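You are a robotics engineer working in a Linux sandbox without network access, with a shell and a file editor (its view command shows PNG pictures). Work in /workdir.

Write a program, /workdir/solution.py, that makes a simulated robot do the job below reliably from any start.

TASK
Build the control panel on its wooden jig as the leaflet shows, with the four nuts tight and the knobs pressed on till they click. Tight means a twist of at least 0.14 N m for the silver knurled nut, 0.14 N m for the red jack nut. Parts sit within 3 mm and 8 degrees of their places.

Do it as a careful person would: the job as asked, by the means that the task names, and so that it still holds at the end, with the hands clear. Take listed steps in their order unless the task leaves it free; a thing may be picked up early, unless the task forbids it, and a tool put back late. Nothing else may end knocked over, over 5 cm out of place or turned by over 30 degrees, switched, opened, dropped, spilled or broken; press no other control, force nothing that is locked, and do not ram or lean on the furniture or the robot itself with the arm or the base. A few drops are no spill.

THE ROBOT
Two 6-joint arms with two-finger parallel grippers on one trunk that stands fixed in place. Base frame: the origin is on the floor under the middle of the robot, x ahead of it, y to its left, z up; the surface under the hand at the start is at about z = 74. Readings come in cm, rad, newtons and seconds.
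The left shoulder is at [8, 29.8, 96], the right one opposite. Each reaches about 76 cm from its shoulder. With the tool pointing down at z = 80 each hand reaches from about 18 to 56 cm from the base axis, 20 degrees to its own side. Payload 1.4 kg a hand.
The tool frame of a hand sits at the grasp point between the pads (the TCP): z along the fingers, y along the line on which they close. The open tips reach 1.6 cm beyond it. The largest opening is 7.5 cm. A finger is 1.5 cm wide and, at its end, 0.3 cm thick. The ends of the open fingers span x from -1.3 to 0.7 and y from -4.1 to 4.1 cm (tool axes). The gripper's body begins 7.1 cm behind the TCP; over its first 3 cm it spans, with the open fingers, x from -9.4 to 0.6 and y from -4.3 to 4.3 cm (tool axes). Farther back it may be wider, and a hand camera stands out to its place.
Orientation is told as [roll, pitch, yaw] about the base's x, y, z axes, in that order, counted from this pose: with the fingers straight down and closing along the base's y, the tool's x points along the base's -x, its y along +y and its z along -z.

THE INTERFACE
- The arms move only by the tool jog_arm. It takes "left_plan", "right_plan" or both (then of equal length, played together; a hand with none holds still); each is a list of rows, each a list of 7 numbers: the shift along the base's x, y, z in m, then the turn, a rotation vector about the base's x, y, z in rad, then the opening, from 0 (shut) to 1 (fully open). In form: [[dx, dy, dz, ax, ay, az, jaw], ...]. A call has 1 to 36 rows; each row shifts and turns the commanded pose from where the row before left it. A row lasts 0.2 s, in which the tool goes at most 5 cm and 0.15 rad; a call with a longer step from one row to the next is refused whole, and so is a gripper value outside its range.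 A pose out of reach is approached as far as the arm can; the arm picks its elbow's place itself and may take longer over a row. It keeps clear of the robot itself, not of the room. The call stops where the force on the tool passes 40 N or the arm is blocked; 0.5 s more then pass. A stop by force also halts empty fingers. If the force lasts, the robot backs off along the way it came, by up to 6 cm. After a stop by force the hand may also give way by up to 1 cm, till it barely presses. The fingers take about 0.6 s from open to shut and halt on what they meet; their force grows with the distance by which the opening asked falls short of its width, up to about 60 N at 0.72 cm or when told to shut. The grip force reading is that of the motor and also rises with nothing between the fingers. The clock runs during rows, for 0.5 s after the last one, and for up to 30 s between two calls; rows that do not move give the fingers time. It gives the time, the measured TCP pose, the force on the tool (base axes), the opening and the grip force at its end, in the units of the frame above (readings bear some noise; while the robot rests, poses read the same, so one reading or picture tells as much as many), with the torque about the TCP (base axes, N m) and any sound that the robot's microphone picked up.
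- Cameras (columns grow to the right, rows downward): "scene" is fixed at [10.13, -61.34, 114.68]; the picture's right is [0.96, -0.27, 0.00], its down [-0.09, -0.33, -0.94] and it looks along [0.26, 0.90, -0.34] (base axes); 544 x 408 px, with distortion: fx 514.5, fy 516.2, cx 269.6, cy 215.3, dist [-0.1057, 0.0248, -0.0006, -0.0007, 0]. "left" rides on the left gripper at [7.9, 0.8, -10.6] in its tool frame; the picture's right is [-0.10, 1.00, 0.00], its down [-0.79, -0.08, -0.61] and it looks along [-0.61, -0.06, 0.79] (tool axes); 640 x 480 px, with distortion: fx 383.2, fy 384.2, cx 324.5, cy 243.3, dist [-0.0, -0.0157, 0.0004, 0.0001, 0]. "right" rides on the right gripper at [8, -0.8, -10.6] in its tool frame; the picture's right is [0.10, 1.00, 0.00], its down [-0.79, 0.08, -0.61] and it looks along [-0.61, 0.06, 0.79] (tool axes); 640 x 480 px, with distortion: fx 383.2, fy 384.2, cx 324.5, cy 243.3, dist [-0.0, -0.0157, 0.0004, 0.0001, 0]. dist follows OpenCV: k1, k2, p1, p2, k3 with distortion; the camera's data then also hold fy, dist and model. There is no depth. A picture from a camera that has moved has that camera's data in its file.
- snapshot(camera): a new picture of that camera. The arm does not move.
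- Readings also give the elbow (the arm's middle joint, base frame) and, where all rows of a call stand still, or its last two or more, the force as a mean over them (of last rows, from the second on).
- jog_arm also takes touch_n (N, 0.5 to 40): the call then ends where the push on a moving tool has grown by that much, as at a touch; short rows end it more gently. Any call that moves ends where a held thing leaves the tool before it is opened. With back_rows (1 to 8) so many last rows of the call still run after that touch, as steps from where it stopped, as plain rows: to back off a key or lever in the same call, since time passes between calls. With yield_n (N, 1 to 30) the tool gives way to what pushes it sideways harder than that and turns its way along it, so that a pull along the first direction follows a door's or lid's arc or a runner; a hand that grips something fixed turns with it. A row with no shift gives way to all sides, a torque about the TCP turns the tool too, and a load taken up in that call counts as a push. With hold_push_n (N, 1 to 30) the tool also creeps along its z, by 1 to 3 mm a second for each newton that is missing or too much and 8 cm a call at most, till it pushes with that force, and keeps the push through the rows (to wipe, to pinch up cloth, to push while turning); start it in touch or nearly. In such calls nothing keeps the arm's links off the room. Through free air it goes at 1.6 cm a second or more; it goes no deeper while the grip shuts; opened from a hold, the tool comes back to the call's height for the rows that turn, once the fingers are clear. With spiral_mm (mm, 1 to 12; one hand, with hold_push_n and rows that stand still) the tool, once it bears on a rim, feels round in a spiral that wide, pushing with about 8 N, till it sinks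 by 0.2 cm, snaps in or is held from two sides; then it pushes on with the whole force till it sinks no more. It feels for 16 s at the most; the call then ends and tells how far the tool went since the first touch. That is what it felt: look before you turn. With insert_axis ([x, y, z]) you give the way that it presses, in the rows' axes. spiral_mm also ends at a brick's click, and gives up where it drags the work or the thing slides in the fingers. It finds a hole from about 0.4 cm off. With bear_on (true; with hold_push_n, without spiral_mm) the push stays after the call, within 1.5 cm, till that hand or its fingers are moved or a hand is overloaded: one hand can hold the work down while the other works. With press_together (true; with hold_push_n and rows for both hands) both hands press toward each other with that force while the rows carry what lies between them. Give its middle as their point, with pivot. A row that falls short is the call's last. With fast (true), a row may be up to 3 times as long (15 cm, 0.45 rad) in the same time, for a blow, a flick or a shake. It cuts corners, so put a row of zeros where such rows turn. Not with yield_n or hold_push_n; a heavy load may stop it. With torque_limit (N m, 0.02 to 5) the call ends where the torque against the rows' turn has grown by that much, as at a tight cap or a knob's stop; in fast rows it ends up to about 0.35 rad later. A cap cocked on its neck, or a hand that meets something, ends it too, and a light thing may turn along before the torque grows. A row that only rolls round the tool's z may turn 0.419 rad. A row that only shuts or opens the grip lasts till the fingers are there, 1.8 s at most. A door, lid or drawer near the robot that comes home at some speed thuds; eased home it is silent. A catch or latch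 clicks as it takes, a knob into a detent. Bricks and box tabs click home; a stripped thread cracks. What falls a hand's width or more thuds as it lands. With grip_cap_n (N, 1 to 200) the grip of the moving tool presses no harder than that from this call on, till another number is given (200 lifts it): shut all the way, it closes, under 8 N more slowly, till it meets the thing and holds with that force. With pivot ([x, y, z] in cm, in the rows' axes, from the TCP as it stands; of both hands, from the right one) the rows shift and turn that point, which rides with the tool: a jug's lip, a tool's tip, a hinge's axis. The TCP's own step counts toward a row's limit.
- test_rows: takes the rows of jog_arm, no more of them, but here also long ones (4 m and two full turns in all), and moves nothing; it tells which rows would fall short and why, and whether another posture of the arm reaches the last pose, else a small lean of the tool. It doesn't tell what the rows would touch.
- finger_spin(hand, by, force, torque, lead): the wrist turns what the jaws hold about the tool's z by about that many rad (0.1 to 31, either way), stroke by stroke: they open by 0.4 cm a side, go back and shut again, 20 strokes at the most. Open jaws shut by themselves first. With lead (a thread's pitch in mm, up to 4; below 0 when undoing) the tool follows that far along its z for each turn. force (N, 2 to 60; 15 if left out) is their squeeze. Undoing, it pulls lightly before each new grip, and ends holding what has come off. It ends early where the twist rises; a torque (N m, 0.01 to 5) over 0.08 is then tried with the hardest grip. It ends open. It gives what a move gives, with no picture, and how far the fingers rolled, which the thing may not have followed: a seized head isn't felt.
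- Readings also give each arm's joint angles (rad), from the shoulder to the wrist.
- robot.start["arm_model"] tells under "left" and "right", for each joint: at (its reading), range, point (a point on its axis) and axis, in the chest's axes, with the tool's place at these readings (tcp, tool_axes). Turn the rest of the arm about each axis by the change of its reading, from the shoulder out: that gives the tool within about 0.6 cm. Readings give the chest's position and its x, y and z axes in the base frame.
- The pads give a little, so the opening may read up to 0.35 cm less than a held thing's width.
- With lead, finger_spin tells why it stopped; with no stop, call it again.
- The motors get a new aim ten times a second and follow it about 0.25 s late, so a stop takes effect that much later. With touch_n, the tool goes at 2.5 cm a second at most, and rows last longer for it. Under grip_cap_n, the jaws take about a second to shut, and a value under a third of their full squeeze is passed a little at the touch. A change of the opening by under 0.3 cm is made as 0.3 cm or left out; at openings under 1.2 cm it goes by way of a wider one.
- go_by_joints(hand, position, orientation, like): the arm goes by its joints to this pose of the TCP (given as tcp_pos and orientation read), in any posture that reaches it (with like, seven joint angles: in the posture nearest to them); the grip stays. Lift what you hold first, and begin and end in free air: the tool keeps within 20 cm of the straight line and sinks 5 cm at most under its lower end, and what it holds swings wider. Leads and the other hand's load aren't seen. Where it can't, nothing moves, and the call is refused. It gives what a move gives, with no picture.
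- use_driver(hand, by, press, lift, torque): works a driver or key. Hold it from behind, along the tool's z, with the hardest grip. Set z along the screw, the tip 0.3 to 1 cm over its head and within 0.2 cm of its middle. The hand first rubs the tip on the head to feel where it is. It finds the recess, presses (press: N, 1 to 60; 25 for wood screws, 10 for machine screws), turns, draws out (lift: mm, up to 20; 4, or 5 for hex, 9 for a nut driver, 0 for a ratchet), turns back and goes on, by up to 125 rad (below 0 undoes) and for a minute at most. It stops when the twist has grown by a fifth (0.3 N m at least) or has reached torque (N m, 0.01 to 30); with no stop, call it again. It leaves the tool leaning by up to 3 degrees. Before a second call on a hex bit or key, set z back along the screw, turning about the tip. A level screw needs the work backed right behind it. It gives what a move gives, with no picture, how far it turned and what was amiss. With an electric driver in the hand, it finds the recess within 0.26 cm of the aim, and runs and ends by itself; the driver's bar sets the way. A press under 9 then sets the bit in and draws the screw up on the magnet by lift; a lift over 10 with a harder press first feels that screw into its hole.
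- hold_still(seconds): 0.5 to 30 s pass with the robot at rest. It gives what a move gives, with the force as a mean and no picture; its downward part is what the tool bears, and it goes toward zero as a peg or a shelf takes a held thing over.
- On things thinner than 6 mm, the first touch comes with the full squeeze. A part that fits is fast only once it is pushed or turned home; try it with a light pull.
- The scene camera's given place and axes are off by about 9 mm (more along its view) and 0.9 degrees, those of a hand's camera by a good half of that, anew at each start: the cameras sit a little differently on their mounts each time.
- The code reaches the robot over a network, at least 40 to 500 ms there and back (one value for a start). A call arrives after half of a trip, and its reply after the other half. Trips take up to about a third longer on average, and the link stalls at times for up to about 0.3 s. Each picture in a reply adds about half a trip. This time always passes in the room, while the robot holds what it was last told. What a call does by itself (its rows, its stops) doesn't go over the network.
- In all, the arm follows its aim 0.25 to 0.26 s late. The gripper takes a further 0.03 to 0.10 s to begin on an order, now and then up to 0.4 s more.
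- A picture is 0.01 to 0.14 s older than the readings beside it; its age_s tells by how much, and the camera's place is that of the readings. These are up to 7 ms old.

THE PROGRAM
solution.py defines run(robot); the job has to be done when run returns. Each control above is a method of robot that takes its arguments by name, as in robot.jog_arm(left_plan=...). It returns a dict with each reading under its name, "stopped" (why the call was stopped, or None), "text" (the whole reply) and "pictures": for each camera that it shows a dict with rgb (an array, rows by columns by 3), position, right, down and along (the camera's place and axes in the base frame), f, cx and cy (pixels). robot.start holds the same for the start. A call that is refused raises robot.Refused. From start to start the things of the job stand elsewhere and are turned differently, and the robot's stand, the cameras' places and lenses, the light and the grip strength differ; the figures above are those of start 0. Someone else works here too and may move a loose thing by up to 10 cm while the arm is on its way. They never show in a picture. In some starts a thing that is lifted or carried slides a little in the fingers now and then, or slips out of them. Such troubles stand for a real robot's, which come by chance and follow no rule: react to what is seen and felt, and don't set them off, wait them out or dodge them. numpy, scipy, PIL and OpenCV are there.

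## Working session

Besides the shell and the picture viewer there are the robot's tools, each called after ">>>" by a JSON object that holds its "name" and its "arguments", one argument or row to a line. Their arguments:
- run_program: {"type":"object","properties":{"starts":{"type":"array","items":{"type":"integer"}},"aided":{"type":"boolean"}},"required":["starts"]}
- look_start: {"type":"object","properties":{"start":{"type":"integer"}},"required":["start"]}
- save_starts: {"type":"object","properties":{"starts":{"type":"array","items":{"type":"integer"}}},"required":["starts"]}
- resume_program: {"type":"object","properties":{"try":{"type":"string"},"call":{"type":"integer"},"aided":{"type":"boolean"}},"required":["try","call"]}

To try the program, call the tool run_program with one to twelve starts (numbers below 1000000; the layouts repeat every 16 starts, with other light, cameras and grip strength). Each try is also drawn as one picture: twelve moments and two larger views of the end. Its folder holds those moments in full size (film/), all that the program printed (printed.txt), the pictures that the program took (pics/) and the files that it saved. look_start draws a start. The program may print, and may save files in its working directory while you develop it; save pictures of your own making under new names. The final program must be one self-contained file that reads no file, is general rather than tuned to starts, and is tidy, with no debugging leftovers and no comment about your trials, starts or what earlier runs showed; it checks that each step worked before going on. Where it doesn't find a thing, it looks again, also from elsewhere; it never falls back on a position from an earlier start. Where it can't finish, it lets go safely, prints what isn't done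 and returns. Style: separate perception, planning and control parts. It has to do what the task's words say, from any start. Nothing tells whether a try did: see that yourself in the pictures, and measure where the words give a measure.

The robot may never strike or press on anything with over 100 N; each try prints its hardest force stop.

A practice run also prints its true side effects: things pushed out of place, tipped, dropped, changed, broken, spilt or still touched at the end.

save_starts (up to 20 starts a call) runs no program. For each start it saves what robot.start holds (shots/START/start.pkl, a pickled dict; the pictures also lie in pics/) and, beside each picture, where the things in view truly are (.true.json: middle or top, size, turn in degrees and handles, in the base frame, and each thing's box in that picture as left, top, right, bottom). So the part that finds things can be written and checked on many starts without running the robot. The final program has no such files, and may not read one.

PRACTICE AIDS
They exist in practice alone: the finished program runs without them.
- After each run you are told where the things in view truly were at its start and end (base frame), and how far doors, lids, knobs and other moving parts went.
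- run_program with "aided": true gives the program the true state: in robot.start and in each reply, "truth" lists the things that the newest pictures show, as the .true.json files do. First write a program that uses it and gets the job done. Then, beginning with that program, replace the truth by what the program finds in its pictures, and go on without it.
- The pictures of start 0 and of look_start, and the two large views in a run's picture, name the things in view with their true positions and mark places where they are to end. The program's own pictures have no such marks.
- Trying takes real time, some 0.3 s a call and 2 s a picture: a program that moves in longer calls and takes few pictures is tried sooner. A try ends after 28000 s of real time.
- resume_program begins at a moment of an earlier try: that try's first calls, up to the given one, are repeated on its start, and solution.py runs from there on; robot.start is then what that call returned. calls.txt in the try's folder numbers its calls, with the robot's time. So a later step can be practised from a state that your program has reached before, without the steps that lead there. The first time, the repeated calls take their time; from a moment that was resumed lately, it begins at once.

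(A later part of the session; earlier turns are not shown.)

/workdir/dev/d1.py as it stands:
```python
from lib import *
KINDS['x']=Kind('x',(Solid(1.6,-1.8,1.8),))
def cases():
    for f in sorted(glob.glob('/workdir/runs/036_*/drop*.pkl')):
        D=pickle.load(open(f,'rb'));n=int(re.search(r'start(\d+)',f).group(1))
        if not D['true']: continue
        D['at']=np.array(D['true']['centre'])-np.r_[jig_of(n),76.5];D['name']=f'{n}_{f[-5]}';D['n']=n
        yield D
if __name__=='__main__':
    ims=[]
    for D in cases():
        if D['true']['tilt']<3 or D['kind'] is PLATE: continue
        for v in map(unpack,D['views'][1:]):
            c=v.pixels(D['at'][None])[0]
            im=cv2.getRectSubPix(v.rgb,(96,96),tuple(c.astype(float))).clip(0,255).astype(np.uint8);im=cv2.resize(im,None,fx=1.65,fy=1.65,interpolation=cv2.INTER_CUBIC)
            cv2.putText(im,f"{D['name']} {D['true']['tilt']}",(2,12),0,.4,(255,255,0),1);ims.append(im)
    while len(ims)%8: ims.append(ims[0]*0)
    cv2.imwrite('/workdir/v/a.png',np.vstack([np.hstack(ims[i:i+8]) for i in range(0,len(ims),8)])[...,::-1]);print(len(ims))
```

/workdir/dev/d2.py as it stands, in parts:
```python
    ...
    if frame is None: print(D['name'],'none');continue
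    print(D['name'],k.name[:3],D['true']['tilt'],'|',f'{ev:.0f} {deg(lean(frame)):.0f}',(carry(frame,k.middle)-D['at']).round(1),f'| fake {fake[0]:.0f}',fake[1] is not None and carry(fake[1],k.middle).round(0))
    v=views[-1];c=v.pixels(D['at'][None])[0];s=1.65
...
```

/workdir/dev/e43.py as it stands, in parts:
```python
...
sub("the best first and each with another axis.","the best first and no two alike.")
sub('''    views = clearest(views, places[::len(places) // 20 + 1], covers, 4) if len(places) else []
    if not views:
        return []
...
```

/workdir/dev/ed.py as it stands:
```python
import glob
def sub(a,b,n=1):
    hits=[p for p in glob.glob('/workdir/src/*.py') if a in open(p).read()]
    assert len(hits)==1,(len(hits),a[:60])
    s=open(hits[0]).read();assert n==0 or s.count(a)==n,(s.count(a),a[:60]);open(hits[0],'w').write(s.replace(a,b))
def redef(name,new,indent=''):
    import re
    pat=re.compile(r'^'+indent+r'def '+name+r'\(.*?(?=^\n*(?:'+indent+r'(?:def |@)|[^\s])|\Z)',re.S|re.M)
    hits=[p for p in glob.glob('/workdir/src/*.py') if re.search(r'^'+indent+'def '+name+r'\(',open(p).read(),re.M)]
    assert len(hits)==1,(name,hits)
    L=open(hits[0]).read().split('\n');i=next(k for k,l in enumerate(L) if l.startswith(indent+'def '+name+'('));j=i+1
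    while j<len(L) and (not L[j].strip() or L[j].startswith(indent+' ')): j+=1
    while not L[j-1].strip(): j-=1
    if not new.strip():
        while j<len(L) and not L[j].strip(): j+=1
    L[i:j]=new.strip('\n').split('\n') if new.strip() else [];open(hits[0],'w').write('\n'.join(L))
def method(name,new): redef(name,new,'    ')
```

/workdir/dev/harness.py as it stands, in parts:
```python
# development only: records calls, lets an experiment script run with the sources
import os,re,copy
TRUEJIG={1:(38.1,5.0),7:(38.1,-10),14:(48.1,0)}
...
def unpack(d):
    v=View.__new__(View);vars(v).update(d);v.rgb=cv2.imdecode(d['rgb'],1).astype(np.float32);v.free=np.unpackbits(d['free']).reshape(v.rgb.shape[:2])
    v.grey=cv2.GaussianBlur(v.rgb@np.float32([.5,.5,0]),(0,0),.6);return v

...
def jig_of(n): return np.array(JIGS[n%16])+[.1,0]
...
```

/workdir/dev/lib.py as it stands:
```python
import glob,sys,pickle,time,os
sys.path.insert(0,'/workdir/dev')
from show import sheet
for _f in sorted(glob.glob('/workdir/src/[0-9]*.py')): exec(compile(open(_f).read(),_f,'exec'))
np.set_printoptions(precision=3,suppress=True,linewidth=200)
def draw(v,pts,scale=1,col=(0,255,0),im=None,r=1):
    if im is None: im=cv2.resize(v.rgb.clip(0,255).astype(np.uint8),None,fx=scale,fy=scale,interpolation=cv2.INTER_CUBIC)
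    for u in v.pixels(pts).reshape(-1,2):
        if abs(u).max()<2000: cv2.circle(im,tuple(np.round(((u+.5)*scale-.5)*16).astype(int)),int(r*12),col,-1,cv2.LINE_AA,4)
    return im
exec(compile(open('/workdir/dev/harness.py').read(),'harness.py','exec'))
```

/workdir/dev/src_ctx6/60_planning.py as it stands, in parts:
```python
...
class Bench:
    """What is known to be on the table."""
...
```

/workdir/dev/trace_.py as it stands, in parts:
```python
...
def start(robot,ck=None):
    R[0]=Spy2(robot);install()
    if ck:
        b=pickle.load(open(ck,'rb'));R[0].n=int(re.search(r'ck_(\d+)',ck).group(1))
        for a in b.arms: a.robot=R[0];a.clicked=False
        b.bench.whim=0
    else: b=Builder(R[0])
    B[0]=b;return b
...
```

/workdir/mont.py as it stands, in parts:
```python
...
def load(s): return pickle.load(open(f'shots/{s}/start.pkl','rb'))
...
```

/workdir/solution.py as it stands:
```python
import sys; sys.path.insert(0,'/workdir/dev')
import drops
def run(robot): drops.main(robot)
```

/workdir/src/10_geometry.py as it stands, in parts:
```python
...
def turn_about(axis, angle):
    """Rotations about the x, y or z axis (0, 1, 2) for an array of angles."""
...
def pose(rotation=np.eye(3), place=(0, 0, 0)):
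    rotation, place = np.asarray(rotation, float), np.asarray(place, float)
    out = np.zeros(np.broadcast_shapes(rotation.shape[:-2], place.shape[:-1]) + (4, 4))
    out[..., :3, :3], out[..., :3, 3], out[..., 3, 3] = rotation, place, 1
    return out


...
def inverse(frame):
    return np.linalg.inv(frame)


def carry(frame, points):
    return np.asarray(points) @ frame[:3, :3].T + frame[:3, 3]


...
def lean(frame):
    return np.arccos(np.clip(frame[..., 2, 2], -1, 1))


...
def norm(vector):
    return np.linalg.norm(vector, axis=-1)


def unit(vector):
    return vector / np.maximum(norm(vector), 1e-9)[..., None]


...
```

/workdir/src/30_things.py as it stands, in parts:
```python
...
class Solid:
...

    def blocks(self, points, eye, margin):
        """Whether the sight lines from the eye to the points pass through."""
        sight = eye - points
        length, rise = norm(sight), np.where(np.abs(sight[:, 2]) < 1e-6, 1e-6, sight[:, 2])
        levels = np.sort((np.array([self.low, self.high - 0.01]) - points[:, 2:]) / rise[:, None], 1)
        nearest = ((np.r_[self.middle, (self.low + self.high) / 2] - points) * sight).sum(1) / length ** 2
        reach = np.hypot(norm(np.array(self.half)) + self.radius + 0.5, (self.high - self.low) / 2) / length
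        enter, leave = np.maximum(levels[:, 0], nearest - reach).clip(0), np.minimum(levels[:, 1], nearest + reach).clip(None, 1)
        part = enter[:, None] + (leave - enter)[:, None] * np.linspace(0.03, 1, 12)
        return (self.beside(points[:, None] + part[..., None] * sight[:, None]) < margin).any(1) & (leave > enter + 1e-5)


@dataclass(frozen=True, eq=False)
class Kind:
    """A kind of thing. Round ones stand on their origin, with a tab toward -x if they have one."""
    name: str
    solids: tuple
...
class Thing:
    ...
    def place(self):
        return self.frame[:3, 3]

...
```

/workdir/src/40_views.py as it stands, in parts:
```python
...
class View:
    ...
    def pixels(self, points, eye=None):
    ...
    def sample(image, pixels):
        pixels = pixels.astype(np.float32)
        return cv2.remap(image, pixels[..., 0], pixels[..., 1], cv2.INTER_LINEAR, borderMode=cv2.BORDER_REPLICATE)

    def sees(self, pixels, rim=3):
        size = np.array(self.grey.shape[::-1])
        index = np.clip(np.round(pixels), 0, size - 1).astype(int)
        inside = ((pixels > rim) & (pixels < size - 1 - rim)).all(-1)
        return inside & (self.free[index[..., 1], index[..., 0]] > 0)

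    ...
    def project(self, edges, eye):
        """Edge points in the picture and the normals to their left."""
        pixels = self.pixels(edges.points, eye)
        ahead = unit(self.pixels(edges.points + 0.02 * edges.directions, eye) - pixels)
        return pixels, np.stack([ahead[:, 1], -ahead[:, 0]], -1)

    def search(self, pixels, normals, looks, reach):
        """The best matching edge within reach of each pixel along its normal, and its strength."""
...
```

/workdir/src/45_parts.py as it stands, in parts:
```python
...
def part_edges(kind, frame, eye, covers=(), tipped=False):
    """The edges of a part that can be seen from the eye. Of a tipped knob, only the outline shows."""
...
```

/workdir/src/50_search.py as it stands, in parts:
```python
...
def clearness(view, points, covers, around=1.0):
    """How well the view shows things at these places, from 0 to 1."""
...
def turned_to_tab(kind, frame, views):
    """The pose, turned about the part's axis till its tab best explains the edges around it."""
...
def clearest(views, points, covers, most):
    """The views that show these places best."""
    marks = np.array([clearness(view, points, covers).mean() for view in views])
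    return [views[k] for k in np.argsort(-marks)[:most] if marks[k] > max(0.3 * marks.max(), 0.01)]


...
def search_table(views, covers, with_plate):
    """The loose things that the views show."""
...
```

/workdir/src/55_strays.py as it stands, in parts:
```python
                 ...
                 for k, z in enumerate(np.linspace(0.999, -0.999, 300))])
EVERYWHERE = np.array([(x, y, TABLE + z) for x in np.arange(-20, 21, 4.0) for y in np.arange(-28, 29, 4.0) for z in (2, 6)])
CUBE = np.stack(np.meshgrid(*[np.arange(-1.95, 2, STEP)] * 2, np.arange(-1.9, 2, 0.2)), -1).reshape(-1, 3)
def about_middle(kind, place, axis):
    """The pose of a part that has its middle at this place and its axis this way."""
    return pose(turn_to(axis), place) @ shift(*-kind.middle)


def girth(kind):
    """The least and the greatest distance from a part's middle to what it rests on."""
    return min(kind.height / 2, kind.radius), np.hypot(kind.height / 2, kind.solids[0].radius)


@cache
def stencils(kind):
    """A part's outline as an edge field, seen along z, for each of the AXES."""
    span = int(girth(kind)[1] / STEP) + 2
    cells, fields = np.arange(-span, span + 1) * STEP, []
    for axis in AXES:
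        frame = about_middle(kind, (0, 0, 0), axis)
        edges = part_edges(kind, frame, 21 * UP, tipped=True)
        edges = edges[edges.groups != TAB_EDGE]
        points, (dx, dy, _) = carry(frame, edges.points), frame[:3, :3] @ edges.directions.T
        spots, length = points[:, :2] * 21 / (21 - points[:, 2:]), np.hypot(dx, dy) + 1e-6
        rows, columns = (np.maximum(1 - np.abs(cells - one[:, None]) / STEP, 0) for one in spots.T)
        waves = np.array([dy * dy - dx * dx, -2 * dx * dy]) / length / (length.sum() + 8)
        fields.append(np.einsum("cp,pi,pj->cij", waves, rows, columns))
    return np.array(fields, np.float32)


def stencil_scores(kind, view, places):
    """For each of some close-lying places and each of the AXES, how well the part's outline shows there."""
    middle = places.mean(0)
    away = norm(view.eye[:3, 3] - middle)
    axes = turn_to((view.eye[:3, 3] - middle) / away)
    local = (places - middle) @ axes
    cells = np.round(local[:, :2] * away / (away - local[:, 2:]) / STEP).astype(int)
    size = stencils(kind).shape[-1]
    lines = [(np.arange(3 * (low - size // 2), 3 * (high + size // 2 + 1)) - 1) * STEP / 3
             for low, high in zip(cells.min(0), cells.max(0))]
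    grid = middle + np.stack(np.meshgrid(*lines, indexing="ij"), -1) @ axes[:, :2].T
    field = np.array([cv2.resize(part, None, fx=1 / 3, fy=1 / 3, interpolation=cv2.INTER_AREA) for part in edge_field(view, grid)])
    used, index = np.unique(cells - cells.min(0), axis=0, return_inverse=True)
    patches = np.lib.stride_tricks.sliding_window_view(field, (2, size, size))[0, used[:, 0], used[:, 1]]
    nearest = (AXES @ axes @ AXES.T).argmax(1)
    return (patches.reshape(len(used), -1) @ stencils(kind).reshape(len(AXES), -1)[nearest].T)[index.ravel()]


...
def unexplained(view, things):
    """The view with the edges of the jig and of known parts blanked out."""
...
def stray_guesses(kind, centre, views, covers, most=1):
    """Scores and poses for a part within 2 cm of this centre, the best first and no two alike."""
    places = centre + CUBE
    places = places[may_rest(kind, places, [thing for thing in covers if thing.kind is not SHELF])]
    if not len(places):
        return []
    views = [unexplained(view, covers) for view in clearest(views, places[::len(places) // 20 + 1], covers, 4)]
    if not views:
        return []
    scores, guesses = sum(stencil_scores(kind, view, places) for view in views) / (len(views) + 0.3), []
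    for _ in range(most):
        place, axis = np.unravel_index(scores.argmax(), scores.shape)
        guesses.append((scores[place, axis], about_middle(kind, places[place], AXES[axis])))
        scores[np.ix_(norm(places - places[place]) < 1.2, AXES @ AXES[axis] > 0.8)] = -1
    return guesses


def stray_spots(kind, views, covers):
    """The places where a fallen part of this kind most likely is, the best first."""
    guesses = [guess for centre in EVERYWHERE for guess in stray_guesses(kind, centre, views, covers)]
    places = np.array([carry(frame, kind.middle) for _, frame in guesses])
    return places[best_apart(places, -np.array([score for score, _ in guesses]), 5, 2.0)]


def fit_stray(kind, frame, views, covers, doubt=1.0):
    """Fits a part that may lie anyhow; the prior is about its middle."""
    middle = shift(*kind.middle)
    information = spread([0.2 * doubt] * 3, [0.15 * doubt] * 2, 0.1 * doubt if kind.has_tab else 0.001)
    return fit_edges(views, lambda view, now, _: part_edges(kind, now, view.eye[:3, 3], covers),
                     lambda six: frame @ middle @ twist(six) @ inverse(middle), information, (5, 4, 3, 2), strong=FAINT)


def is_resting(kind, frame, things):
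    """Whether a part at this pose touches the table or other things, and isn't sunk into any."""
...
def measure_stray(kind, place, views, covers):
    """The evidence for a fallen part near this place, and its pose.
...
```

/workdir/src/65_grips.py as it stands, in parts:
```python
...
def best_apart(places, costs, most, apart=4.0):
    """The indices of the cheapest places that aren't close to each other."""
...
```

```bash
cd /workdir/dev; sed -i 's/^import os,re,copy/import os,re/' harness.py; python d2.py
```

```text
288_0 kno 99 | 55 99 [ 0.1 -0.1  0.1] | fake 3 [-11.   5.   0.]
288_2 jac 0 | 79 2 [ 0.6 -0.3 -0.1] | fake 5 [1. 2. 0.]
290_2 vol 0 | 64 1 [ 0.5 -0.2  0. ] | fake 0 False
290_3 ton 57 | 64 54 [0.6 0.  0.3] | fake 0 False
290_5 sil 153 | 43 26 [ 0.  -0.  -0.1] | fake 0 False
309_0 kno 99 | 38 99 [0.  0.  0.2] | fake 0 False
309_1 kno 99 | 42 99 [0.  0.  0.2] | fake 0 False
309_2 jac 132 | 48 133 [-0.5  0.4  0.3] | fake 0 False
309_3 red 0 | 56 2 [ 0.  -0.   0.1] | fake 28 [ 5. -6. -1.]
309_4 kno 99 | 43 100 [0.1 0.  0.3] | fake 0 False
310_0 sil 90 | 18 85 [ 2.2 -1.8 -1.4] | fake 0 False
310_3 jac 132 | 45 138 [-0.6 -0.2  0.3] | fake 0 False
310_4 none
310_5 kno 0 | 47 0 [ 0.  -0.   0.1] | fake 0 False
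328_2 red 0 | 48 2 [-0. -0.  0.] | fake 2 [  2. -10.  -0.]
333_1 sil 90 | 32 89 [-0. -0. -0.] | fake 22 [2. 4. 0.]
333_2 kno 0 | 40 0 [ 0.  -0.   0.1] | fake 0 False
333_4 red 90 | 47 84 [-0.   0.   0.4] | fake 36 [ 4.  1. -1.]
340_0 kno 99 | 32 99 [0. 0. 0.] | fake 0 False
340_1 sil 0 | 49 3 [-0.  0. -0.] | fake 0 False
340_3 kno 99 | 30 101 [ 0.  -0.1  0.2] | fake 0 False
340_5 sil 42 | 57 42 [ 0.  -0.  -0.1] | fake 3 [-1. -7. -0.]
345_0 kno 0 | 36 1 [ 0.  0. -0.] | fake 0 False
345_1 sil 0 | 47 3 [-0.  0.  0.] | fake 0 False
345_2 red 0 | 68 1 [-0.   0.   0.1] | fake 4 [-1. -7.  1.]
345_4 sil 90 | 16 76 [ 0.1 -0.1  0.1] | fake 0 False
359_0 red 90 | 56 89 [ 0.1 -0.  -0.1] | fake 1 [ 4. -1. -0.]
359_1 sil 180 | 31 10 [-0.1 -0.1  0.5] | fake 25 [3. 1. 1.]
359_3 kno 99 | 63 99 [-0.  -0.   0.1] | fake 0 False
374_0 kno 0 | 48 0 [-0. -0.  0.] | fake 0 False
374_3 kno 99 | 32 99 [-0.2 -0.   0.2] | fake 0 False
374_4 kno 99 | 53 100 [ 0.1 -0.1  0. ] | fake 7 [-11.  -2.  -1.]
```

```bash
cd /workdir/dev; cat > d3.py <<'EOF'
from d1 import *
ims=[]
for D in cases():
    k=D['kind']
    if D['name'] not in ('309_3','333_4','310_0','333_1','359_1'): continue
    views=[unpack(v) for v in D['views']];covers=[Thing(KINDS[n],f) for n,f in D['known'] if n!='x' or norm(f[:3,3]-D['at'])>1]
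    ev,frame=measure_stray(k,D['at']+[.7,-.5,.3],views,covers)
    if D['name']!='310_0':
        covers=covers+([Thing(k,frame)] if frame is not None else [])
        ev,frame=max((measure_stray(k,np.clip(D['at']+d,[-9,-12,-1],[9,12,1]),views,covers) for d in ([4,0,0],[-4,0,0],[0,4,0],[0,-4,0])),key=lambda o:o[0])
    for v in views:
        c=v.pixels(carry(frame,k.middle)[None])[0];s=2.2;u=unexplained(v,covers);v.rgb=v.rgb*(1-(1-u.free[...,None])*np.float32([0,.5,-.5]))
        im=draw(v,carry(frame,part_edges(k,frame,v.eye[:3,3],covers).points),s);im=cv2.getRectSubPix(im,(210,210),tuple((c*s).astype(float)))
        cv2.putText(im,f"{D['name']} {ev:.0f}",(2,12),0,.4,(255,255,0),1);ims.append(im)
while len(ims)%6: ims.append(ims[0]*0)
cv2.imwrite('/workdir/v/a.png',np.vstack([np.hstack(ims[i:i+6]) for i in range(0,len(ims),6)])[...,::-1])
EOF
python d3.py
```

```text
(no output)
```

View /workdir/v/a.png

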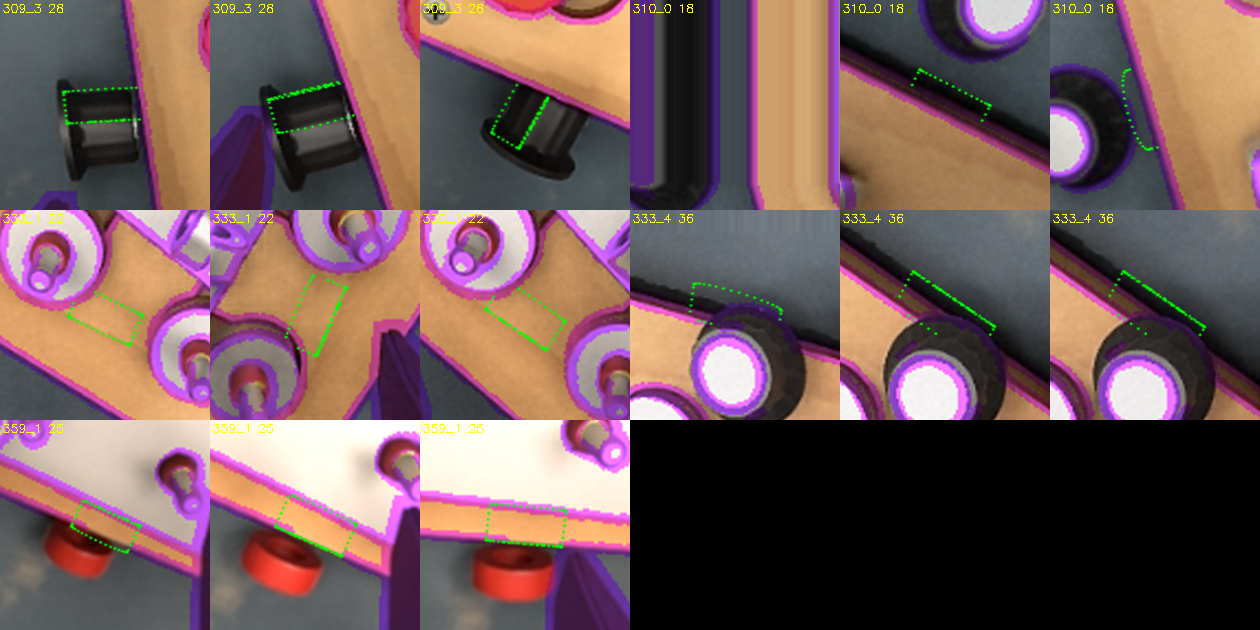

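```bash
cd /workdir/dev; cat > e44.py <<'EOF'
from ed import *
redef('measure_stray','''
def evidence(kind, frame, view, covers):
    """How much of a part's outline shows clearly, in cm, counted in the direction in which it is least."""
    edges, eye = part_edges(kind, frame, view.eye[:3, 3], covers), inverse(frame) @ view.eye
    pixels, normals = view.project(edges, eye)
    seen = view.sees(pixels)
    if not seen.any():
        return 0.0
    spots = pixels[:, None] + np.linspace(-1.5, 1.5, 5)[:, None] * normals[:, None]
    across, lengthwise = (norm(view.sample(view.shades, spots + way[:, None]) - view.sample(view.shades, spots - way[:, None])) ** 2
                          for way in (1.5 * normals, 1.5 * normals[:, ::-1] * [1, -1]))
    clear = ((across - lengthwise) / (across + lengthwise + 0.02)).max(1)
    lengths = 0.17 * norm(np.cross(edges.directions, unit(eye[:3, 3] - edges.points)))
    return np.linalg.eigvalsh(normals.T @ (normals * ((2 * clear - 0.8) * lengths * seen)[:, None]))[0]


def measure_stray(kind, place, views, covers):
    """The evidence for a fallen part near this place, and its pose."""
    views, best = clearest(views, place[None], covers, 4), (0.0, None)
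    rests = [unexplained(view, covers) for view in views]
    for _, frame in stray_guesses(kind, place, views, covers, 6):
        frame = fit_stray(kind, turned_to_tab(kind, frame, views), views, covers).frame
        if kind in NUTS and lean(frame) > np.pi / 2:
            frame = frame @ pose(turn_about(0, np.pi), 2 * kind.middle)
        if is_resting(kind, frame, covers):
            best = max(best, (np.mean([evidence(kind, frame, view, covers) for view in rests]), frame), key=lambda one: one[0])
    return best
''')
EOF
python e44.py; sed -i 's/{ev:.0f}/{ev:.1f}/; s/{fake\[0\]:.0f}/{fake[0]:.1f}/' d2.py; python d2.py
```

```text
288_0 kno 99 | 2.4 99 [ 0.1 -0.1  0.1] | fake 0.0 False
288_2 jac 0 | 6.6 2 [ 0.6 -0.3 -0.1] | fake 0.0 False
290_2 vol 0 | 5.9 1 [ 0.5 -0.2  0. ] | fake 0.0 False
290_3 ton 57 | 2.4 54 [0.6 0.  0.3] | fake 0.0 False
290_5 sil 153 | 3.7 26 [ 0.  -0.  -0.1] | fake 0.0 False
309_0 kno 99 | 2.2 99 [0.  0.  0.2] | fake 0.0 False
309_1 kno 99 | 2.1 99 [0.  0.  0.2] | fake 0.0 False
309_2 jac 132 | 3.1 133 [-0.5  0.4  0.3] | fake 0.0 False
309_3 red 0 | 5.5 2 [ 0.  -0.   0.1] | fake 1.1 [ 5. -6. -0.]
309_4 kno 99 | 2.1 100 [0.1 0.  0.3] | fake 0.0 False
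310_0 sil 90 | 0.5 88 [ 0.1  0.1 -0. ] | fake 0.0 False
310_3 jac 132 | 3.5 132 [-0.6 -0.2  0.3] | fake 0.0 False
310_4 kno 180 | 0.2 93 [ 1.5 -0.2  0.7] | fake 0.0 False
310_5 kno 0 | 5.5 0 [ 0.  -0.   0.1] | fake 0.0 False
328_2 red 0 | 4.4 2 [-0. -0.  0.] | fake 0.0 False
333_1 sil 90 | 1.5 90 [-0. -0.  0.] | fake 0.0 False
333_2 kno 0 | 4.8 0 [ 0.  -0.   0.1] | fake 0.0 False
333_4 red 90 | 1.4 84 [-0.   0.   0.4] | fake 0.0 False
340_0 kno 99 | 1.6 99 [0. 0. 0.] | fake 0.0 False
340_1 sil 0 | 4.3 3 [-0.  0.  0.] | fake 0.0 False
340_3 kno 99 | 1.4 101 [ 0.  -0.1  0.2] | fake 0.1 [-2. -7.  1.]
340_5 sil 42 | 3.9 39 [ 0. -0. -0.] | fake 0.0 False
345_0 kno 0 | 4.2 1 [ 0.  0. -0.] | fake 0.0 False
345_1 sil 0 | 3.1 4 [-0.   0.   0.1] | fake 0.0 False
345_2 red 0 | 5.4 1 [-0.   0.   0.1] | fake 0.0 [  1. -10.  -1.]
345_4 sil 90 | 1.8 17 [ 0.  -0.1 -0.3] | fake 0.0 False
359_0 red 90 | 2.4 89 [ 0.1 -0.  -0.1] | fake 0.0 False
359_1 sil 180 | 3.9 10 [-0.1 -0.1  0.4] | fake 0.0 False
359_3 kno 99 | 2.8 99 [-0.  -0.   0.1] | fake 0.0 False
374_0 kno 0 | 5.0 0 [-0. -0.  0.] | fake 0.0 False
374_3 kno 99 | 1.5 99 [-0.2 -0.   0.2] | fake 0.0 False
374_4 kno 99 | 2.5 100 [ 0.1 -0.1  0. ] | fake 0.4 [-9. -5. -0.]
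```

```bash
cd /workdir/dev; cat > d4.py <<'EOF'
from d1 import *
from collections import Counter
def f2(x,n=1): return '('+' '.join(f'{v:.{n}f}' for v in np.ravel(x))+')'
for f in sorted(glob.glob('/workdir/runs/036_*/all.pkl')):
    D=pickle.load(open(f,'rb'));n=int(re.search(r'start(\d+)',f).group(1));views=[unpack(v) for v in D['views']]
    if len(sys.argv)>1 and str(n) not in sys.argv: continue
    T=[(NAME[t['name']],np.array(t['centre'])-np.r_[jig_of(n),76.5],t['tilt']) for t in D['truth'] if t['name'] in NAME]
    b=Bench();b.fitted=[Thing(KINDS[k],fr) for k,fr in D['fitted']];b.shelf.frame=D['shelf']
    covers=[b.jig,b.rest,b.shelf]+b.fitted;t0=time.time()
    found=search_table(views,covers,all(t.kind is not PLATE for t in b.fitted));msg=[]
    for th in found:
        k,c,tilt=min(T,key=lambda t:norm(t[1][:2]-th.place[:2]))
        if k is not th.kind or norm(c[:2]-th.place[:2])>.9 or (tilt>3 and k is not PLATE) or (c[2]>-.5 and k is not PLATE): msg.append(f'WRONG {th.kind.name[:3]}{f2(th.place)} is {k.name[:3]}{f2(c)}t{tilt}')
    have=Counter(t.kind for t in found+b.fitted)
    for k in KIT:
        if have[k]<KIT[k]:
            if k is PLATE: msg.append('no plate');continue
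            t0=time.time();spots=stray_spots(k,views,covers+found);r=[]
            for p in spots:
                kk,c,tilt=min(T,key=lambda t:norm(t[1]-p));r.append((kk.name[:3].upper() if kk is k else kk.name[:3])+str(tilt) if norm(c-p)<1.5 else '-')
            msg.append(f'{k.name[:3]}x{KIT[k]-have[k]}: '+' '.join(r)+f' {time.time()-t0:.0f}s')
    print(n,' | '.join(msg),flush=True)
EOF
python d4.py
```

```text
288 volx1: - - - jac0 - 52s | jacx1: JAC0 - kno99 - - 46s | knox1: - - - - - 49s
290 volx1: - - - - - 52s | tonx1: - - - - - 52s | silx1: - - - - - 41s
310 jacx1: kno0 - - - - 49s | silx1: - - - - - 46s | knox2: - - - KNO180 KNO0 52s
328 redx1: - - - - - 66s
Still running in the background as job /tmp/bash_jobs.1000/79fc2c4ea566 (pid 7509).
```

```bash
kill -- -$(cat /tmp/bash_jobs.1000/79fc2c4ea566/pid); cd /workdir/dev; cat > d5.py <<'EOF'
from d1 import *
import cProfile,pstats
def f2(x,n=1): return '('+' '.join(f'{v:.{n}f}' for v in np.ravel(x))+')'
for n,k in ((288,KNOB),(290,SILVER_NUT),(328,RED_NUT)):
    D=pickle.load(open(f'/workdir/runs/036_start{n}/all.pkl','rb'));views=[unpack(v) for v in D['views']]
    T=[(NAME[t['name']],np.array(t['centre'])-np.r_[jig_of(n),76.5],t['tilt']) for t in D['truth'] if t['name'] in NAME]
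    b=Bench();b.fitted=[Thing(KINDS[k],fr) for k,fr in D['fitted']];b.shelf.frame=D['shelf']
    covers=[b.jig,b.rest,b.shelf]+b.fitted
    covers+=search_table(views,covers,all(t.kind is not PLATE for t in b.fitted))
    pr=cProfile.Profile();pr.enable()
    g=sorted((guess for centre in EVERYWHERE for guess in stray_guesses(k,centre,views,covers)),key=lambda g:-g[0]);pr.disable()
    print(n,len(g),*[f'{s:.2f}{f2(carry(f,k.middle),0)}{deg(lean(f)):.0f}' for s,f in g[:12]])
    for kk,c,tilt in T:
        if kk is k and (tilt>3 or c[2]>-.5): print('   true',f2(c),tilt,[f'{s:.2f}' for s,f in stray_guesses(k,c,views,covers)],[i for i,(s,f) in enumerate(g) if norm(carry(f,k.middle)-c)<1][:1])
pstats.Stats(pr).sort_stats('cumtime').print_stats(12)
EOF
python d5.py 2>&1 | cut -c1-260
```

```text
288 190 0.33(15 22 -2)102 0.32(7 24 -1)74 0.31(-15 21 -2)125 0.30(-16 -28 -1)109 0.30(-18 -17 -2)59 0.29(6 21 2)94 0.29(-18 -7 -2)59 0.29(22 24 -1)74 0.29(-2 22 -2)102 0.28(-16 -6 -2)115 0.28(-18 2 -2)64 0.27(-18 9 -2)68
   true (-12.8 6.6 -1.4) 99 ['0.25'] [13]
290 163 0.39(-20 -12 -2)101 0.37(-20 -0 -1)101 0.37(-20 -9 -2)81 0.34(-2 22 -2)74 0.34(-21 5 -1)96 0.34(3 23 -2)95 0.34(-12 23 -2)102 0.34(6 23 -2)102 0.34(21 24 -2)89 0.34(12 24 -2)95 0.34(16 22 -2)94 0.33(-8 22 -1)97
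   true (1.2 5.9 0.2) 153 ['0.26'] [84]
328 173 0.39(18 -14 -2)132 0.38(5 23 -1)89 0.38(-5 23 -1)89 0.37(9 24 -2)87 0.36(11 24 -2)89 0.34(-20 2 -2)101 0.33(-20 -8 -2)81 0.33(-20 17 -2)101 0.33(-18 23 -2)87 0.32(-6 22 -1)102 0.32(-20 -16 -1)96 0.32(22 -5 -1)105
   true (-2.8 -9.5 0.4) 0 ['0.30'] [35]
         29555595 function calls (29553440 primitive calls) in 75.579 seconds

   Ordered by: cumulative time
   List reduced from 233 to 12 due to restriction <12>

   ncalls  tottime  percall  cumtime  percall filename:lineno(function)
   2156/1    0.004    0.000   75.585   75.585 {built-in method builtins.sorted}
      174    0.003    0.000   75.585    0.434 /workdir/dev/d5.py:11(<genexpr>)
      330    0.118    0.000   75.582    0.229 /workdir/src/55_strays.py:87(stray_guesses)
    12182    0.477    0.000   62.762    0.005 /workdir/src/30_things.py:124(hidden)
   247117   14.379    0.000   60.054    0.000 /workdir/src/30_things.py:46(blocks)
      431    0.205    0.000   58.476    0.136 /workdir/src/55_strays.py:72(unexplained)
     5041    0.109    0.000   43.011    0.009 /workdir/src/45_parts.py:56(part_edges)
   249561    9.980    0.000   34.874    0.000 /workdir/src/30_things.py:35(beside)
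  1570910   25.085    0.000   25.085    0.000 {method 'reduce' of 'numpy.ufunc' objects}
   250692    0.123    0.000   15.470    0.000 {method 'max' of 'numpy.ndarray' objects}
   793524    0.641    0.000   11.841    0.000 /workdir/src/10_geometry.py:93(norm)
```

```bash
cd /workdir/dev; cat > e45.py <<'EOF'
from ed import *
method('blocks','''
    def blocks(self, points, eye, margin):
        """Whether the sight lines from the eye to the points pass through."""
        sight, to_middle = eye - points, np.array([*self.middle, (self.low + self.high) / 2]) - points
        reach, length = np.hypot(np.hypot(*self.half) + self.radius + 0.5, (self.high - self.low) / 2), norm(sight)
        nearest = (to_middle * sight).sum(1) / length ** 2
        near = norm(to_middle - nearest[:, None] * sight) < reach
        if near.any():
            points, sight, nearest, reach = points[near], sight[near], nearest[near], reach / length[near]
            levels = np.sort(([self.low, self.high - 0.01] - points[:, 2:]) / (sight[:, 2:] + 1e-9), 1)
            enter, leave = np.maximum(levels[:, 0], nearest - reach).clip(0), np.minimum(levels[:, 1], nearest + reach)
            part = enter[:, None] + (leave - enter)[:, None] * np.linspace(0.03, 1, 12)
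            beside = self.beside(points[:, None] + part[..., None] * sight[:, None])
            near[near] = (beside < margin).any(1) & (leave > enter + 1e-5) & (enter < 1)
        return near
''')
redef('stencils','''
def stencils(kind):
    """A part's outline as an edge field, seen along z, for each of the AXES.

    Edges along and across the part's axis are kept apart, so that a straight line can't pass for a part.
    """
    span = int(girth(kind)[1] / STEP) + 2
    cells, fields = np.arange(-span, span + 1) * STEP, []
    for axis in AXES:
        frame = about_middle(kind, (0, 0, 0), axis)
        edges = part_edges(kind, frame, 21 * UP, tipped=True)
        edges = edges[edges.groups != TAB_EDGE]
        points, ways = carry(frame, edges.points), edges.directions @ frame[:2, :3].T
        rows, columns = (np.maximum(1 - np.abs(cells - one[:, None] * 21 / (21 - points[:, 2:])) / STEP, 0) for one in points.T[:2])
        angles = 2 * np.arctan2(ways[:, 1], ways[:, 0])
        weights = norm(ways) * (np.outer([1, -1], np.cos(angles - 2 * np.arctan2(axis[1], axis[0]))) > 0)
        weights /= weights.sum(1, keepdims=True) + 5
        fields.append(np.einsum("hp,cp,pi,pj->hcij", weights, [-np.cos(angles), -np.sin(angles)], rows, columns, optimize=True))
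    return np.array(fields, np.float32)
''')
sub('''    nearest = (AXES @ axes @ AXES.T).argmax(1)
    return (patches.reshape(len(used), -1) @ stencils(kind).reshape(len(AXES), -1)[nearest].T)[index.ravel()]
''','''    scores = patches.reshape(len(used), -1) @ stencils(kind).reshape(2 * len(AXES), -1).T
    scores = np.minimum(scores[:, ::2], scores[:, 1::2])
    return scores[:, (AXES @ axes @ AXES.T).argmax(1)][index.ravel()]
''')
sub('''    views = [unexplained(view, covers) for view in clearest(views, places[::len(places) // 20 + 1], covers, 4)]
''','''    views = clearest(views, places[::len(places) // 20 + 1], covers, 4)
''')
sub('''    guesses = [guess for centre in EVERYWHERE''','''    views = [unexplained(view, covers) for view in views]
    guesses = [guess for centre in EVERYWHERE''')
sub("in stray_guesses(kind, place, views, covers, 6):","in stray_guesses(kind, place, rests, covers, 6):")
EOF
python e45.py; sed -i 's/^    pr=cProfile/    views=[unexplained(v,covers) for v in views];stencils(k)\n    pr=cProfile/; s/print_stats(12)/print_stats(9)/' d5.py; python d5.py 2>&1 | cut -c1-260
```

```text
288 190 0.23(-13 6 -2)93 0.19(-15 21 -1)125 0.19(-18 23 -1)128 0.17(-0 -4 1)24 0.17(19 -26 -1)66 0.17(-18 21 -2)86 0.16(-15 23 -1)38 0.16(-13 6 -2)102 0.15(15 -20 -1)130 0.15(-15 6 -1)139 0.15(-6 21 -1)14 0.14(0 -3 2)27
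   true (-12.8 6.6 -1.4) 99 ['0.23'] [0]
290 163 0.17(-7 -27 -2)158 0.17(1 6 1)143 0.15(1 -3 0)37 0.15(1 6 -0)158 0.14(16 20 -2)7 0.13(-21 13 -2)148 0.13(-21 -8 -2)108 0.13(-21 -14 -1)112 0.13(-17 -20 -1)7 0.13(-21 -21 -2)25 0.12(20 20 -2)95 0.12(-22 14 -2)12
   true (1.2 5.9 0.2) 153 ['0.24'] [1]
328 173 0.22(-3 -10 1)7 0.17(-7 -27 -2)92 0.16(16 -20 -2)94 0.16(-22 19 -2)173 0.15(20 -25 -1)89 0.15(-21 -11 -1)76 0.15(21 -1 -1)77 0.15(22 -6 -1)36 0.15(21 -18 -1)70 0.15(-9 3 -2)125 0.14(-12 -6 0)95 0.14(-9 -3 -2)124
   true (-2.8 -9.5 0.4) 0 ['0.26'] [0]
         3655944 function calls (3655094 primitive calls) in 9.620 seconds

   Ordered by: cumulative time
   List reduced from 167 to 9 due to restriction <9>

   ncalls  tottime  percall  cumtime  percall filename:lineno(function)
    851/1    0.002    0.000    9.620    9.620 {built-in method builtins.sorted}
      174    0.001    0.000    9.620    0.055 /workdir/dev/d5.py:12(<genexpr>)
      330    0.084    0.000    9.619    0.029 /workdir/src/55_strays.py:92(stray_guesses)
      173    0.094    0.001    3.876    0.022 {built-in method builtins.sum}
      598    0.003    0.000    3.782    0.006 /workdir/src/55_strays.py:101(<genexpr>)
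      425    1.456    0.003    3.779    0.009 /workdir/src/55_strays.py:43(stencil_scores)
      175    0.005    0.000    3.002    0.017 /workdir/src/50_search.py:103(clearest)
     2100    0.060    0.000    2.977    0.001 /workdir/src/50_search.py:42(clearness)
      330    0.029    0.000    2.601    0.008 /workdir/src/55_strays.py:62(may_rest)
```

```bash
cd /workdir/dev; cat > e46.py <<'EOF'
from ed import *
sub("np.arange(-20, 21, 4.0) for y in np.arange(-28, 29, 4.0)","range(-16, 17, 4) for y in range(-24, 25, 4)")
sub('''    scores, guesses = sum(stencil_scores(kind, view, places) for view in views) / (len(views) + 0.3), []
''','''    weights = [np.sqrt(clearness(view, places, covers))[:, None] for view in views]
    scores = sum(weight * stencil_scores(kind, view, places) for weight, view in zip(weights, views)) / (sum(weights) + 0.4)
    guesses = []
''')
sub('''    used, index = np.unique''','''    field = np.array([cv2.GaussianBlur(part, (3, 3), 0.55) for part in field])
    used, index = np.unique''')
sub('''    return places[best_apart(places, -np.array([score for score, _ in guesses]), 5, 2.0)]''','''    costs = 0.0015 * norm(places - last_held) - [score for score, _ in guesses]
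    return places[best_apart(places, costs, 5, 2.0)]''')
sub("def stray_spots(kind, views, covers):","def stray_spots(kind, views, covers, last_held):")
EOF
python e46.py; sed -i 's/covers+found);r/covers+found,np.zeros(3));r/' d4.py; timeout 560 python d4.py
```

```text
288 volx1: jac0 - - - - 18s | jacx1: JAC0 - kno99 - - 12s | knox1: KNO99 jac0 - - - 14s
290 volx1: VOL0 - - - - 17s | tonx1: vol0 - - - - 18s | silx1: SIL153 - - jac0 - 13s
310 jacx1: kno0 JAC140 - - - 14s | silx1: - jac140 - kno0 - 14s | knox2: KNO0 KNO180 jac140 - - 15s
328 redx1: RED0 - - - - 17s
333 no plate | silx1: kno0 red90 - - - 14s | redx1: kno0 RED90 - sil90 - 16s | knox1: KNO0 - - - - 15s
340 silx2: SIL42 SIL0 - - - 14s | knox2: KNO99 KNO99 - - - 15s
345 silx2: red0 - - vol0 - 15s | redx1: RED0 - - - - 17s
359 silx1: SIL180 - - - kno99 14s | redx1: sil180 kno99 - - - 16s | knox1: KNO99 - - - - 15s
374 silx1: - - - - - 13s | knox3: KNO0 KNO99 KNO99 - - 14s
```

```bash
cd /workdir; ls; wc -l src/*; cat dev/build.sh; ls runs | tail -20
```

```text
bev0.py
crop.py
dev
kin0.py
kin1.py
mm.py
mont.py
pics
runs
sh.py
shots
solution.py
src
start0
tr.py
v
   153 src/10_geometry.py
   135 src/20_arm_model.py
   138 src/30_things.py
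   291 src/40_views.py
    82 src/45_parts.py
   230 src/50_search.py
   165 src/55_strays.py
   145 src/60_planning.py
   246 src/65_grips.py
   164 src/70_arm.py
   101 src/80_skills.py
   158 src/85_handling.py
   234 src/90_job.py
  2242 total
#!/bin/sh
cat /workdir/src/[0-9]*.py > /workdir/solution.py && python -c "import ast;ast.parse(open('/workdir/solution.py').read())" && wc -l /workdir/solution.py
029_start119
029_start123
030_start115
031_start119
032_start116
033_start200
033_start205
034_start200
034_start205
035_start205
036_start288
036_start290
036_start309
036_start310
036_start328
036_start333
036_start340
036_start345
036_start359
036_start374
```

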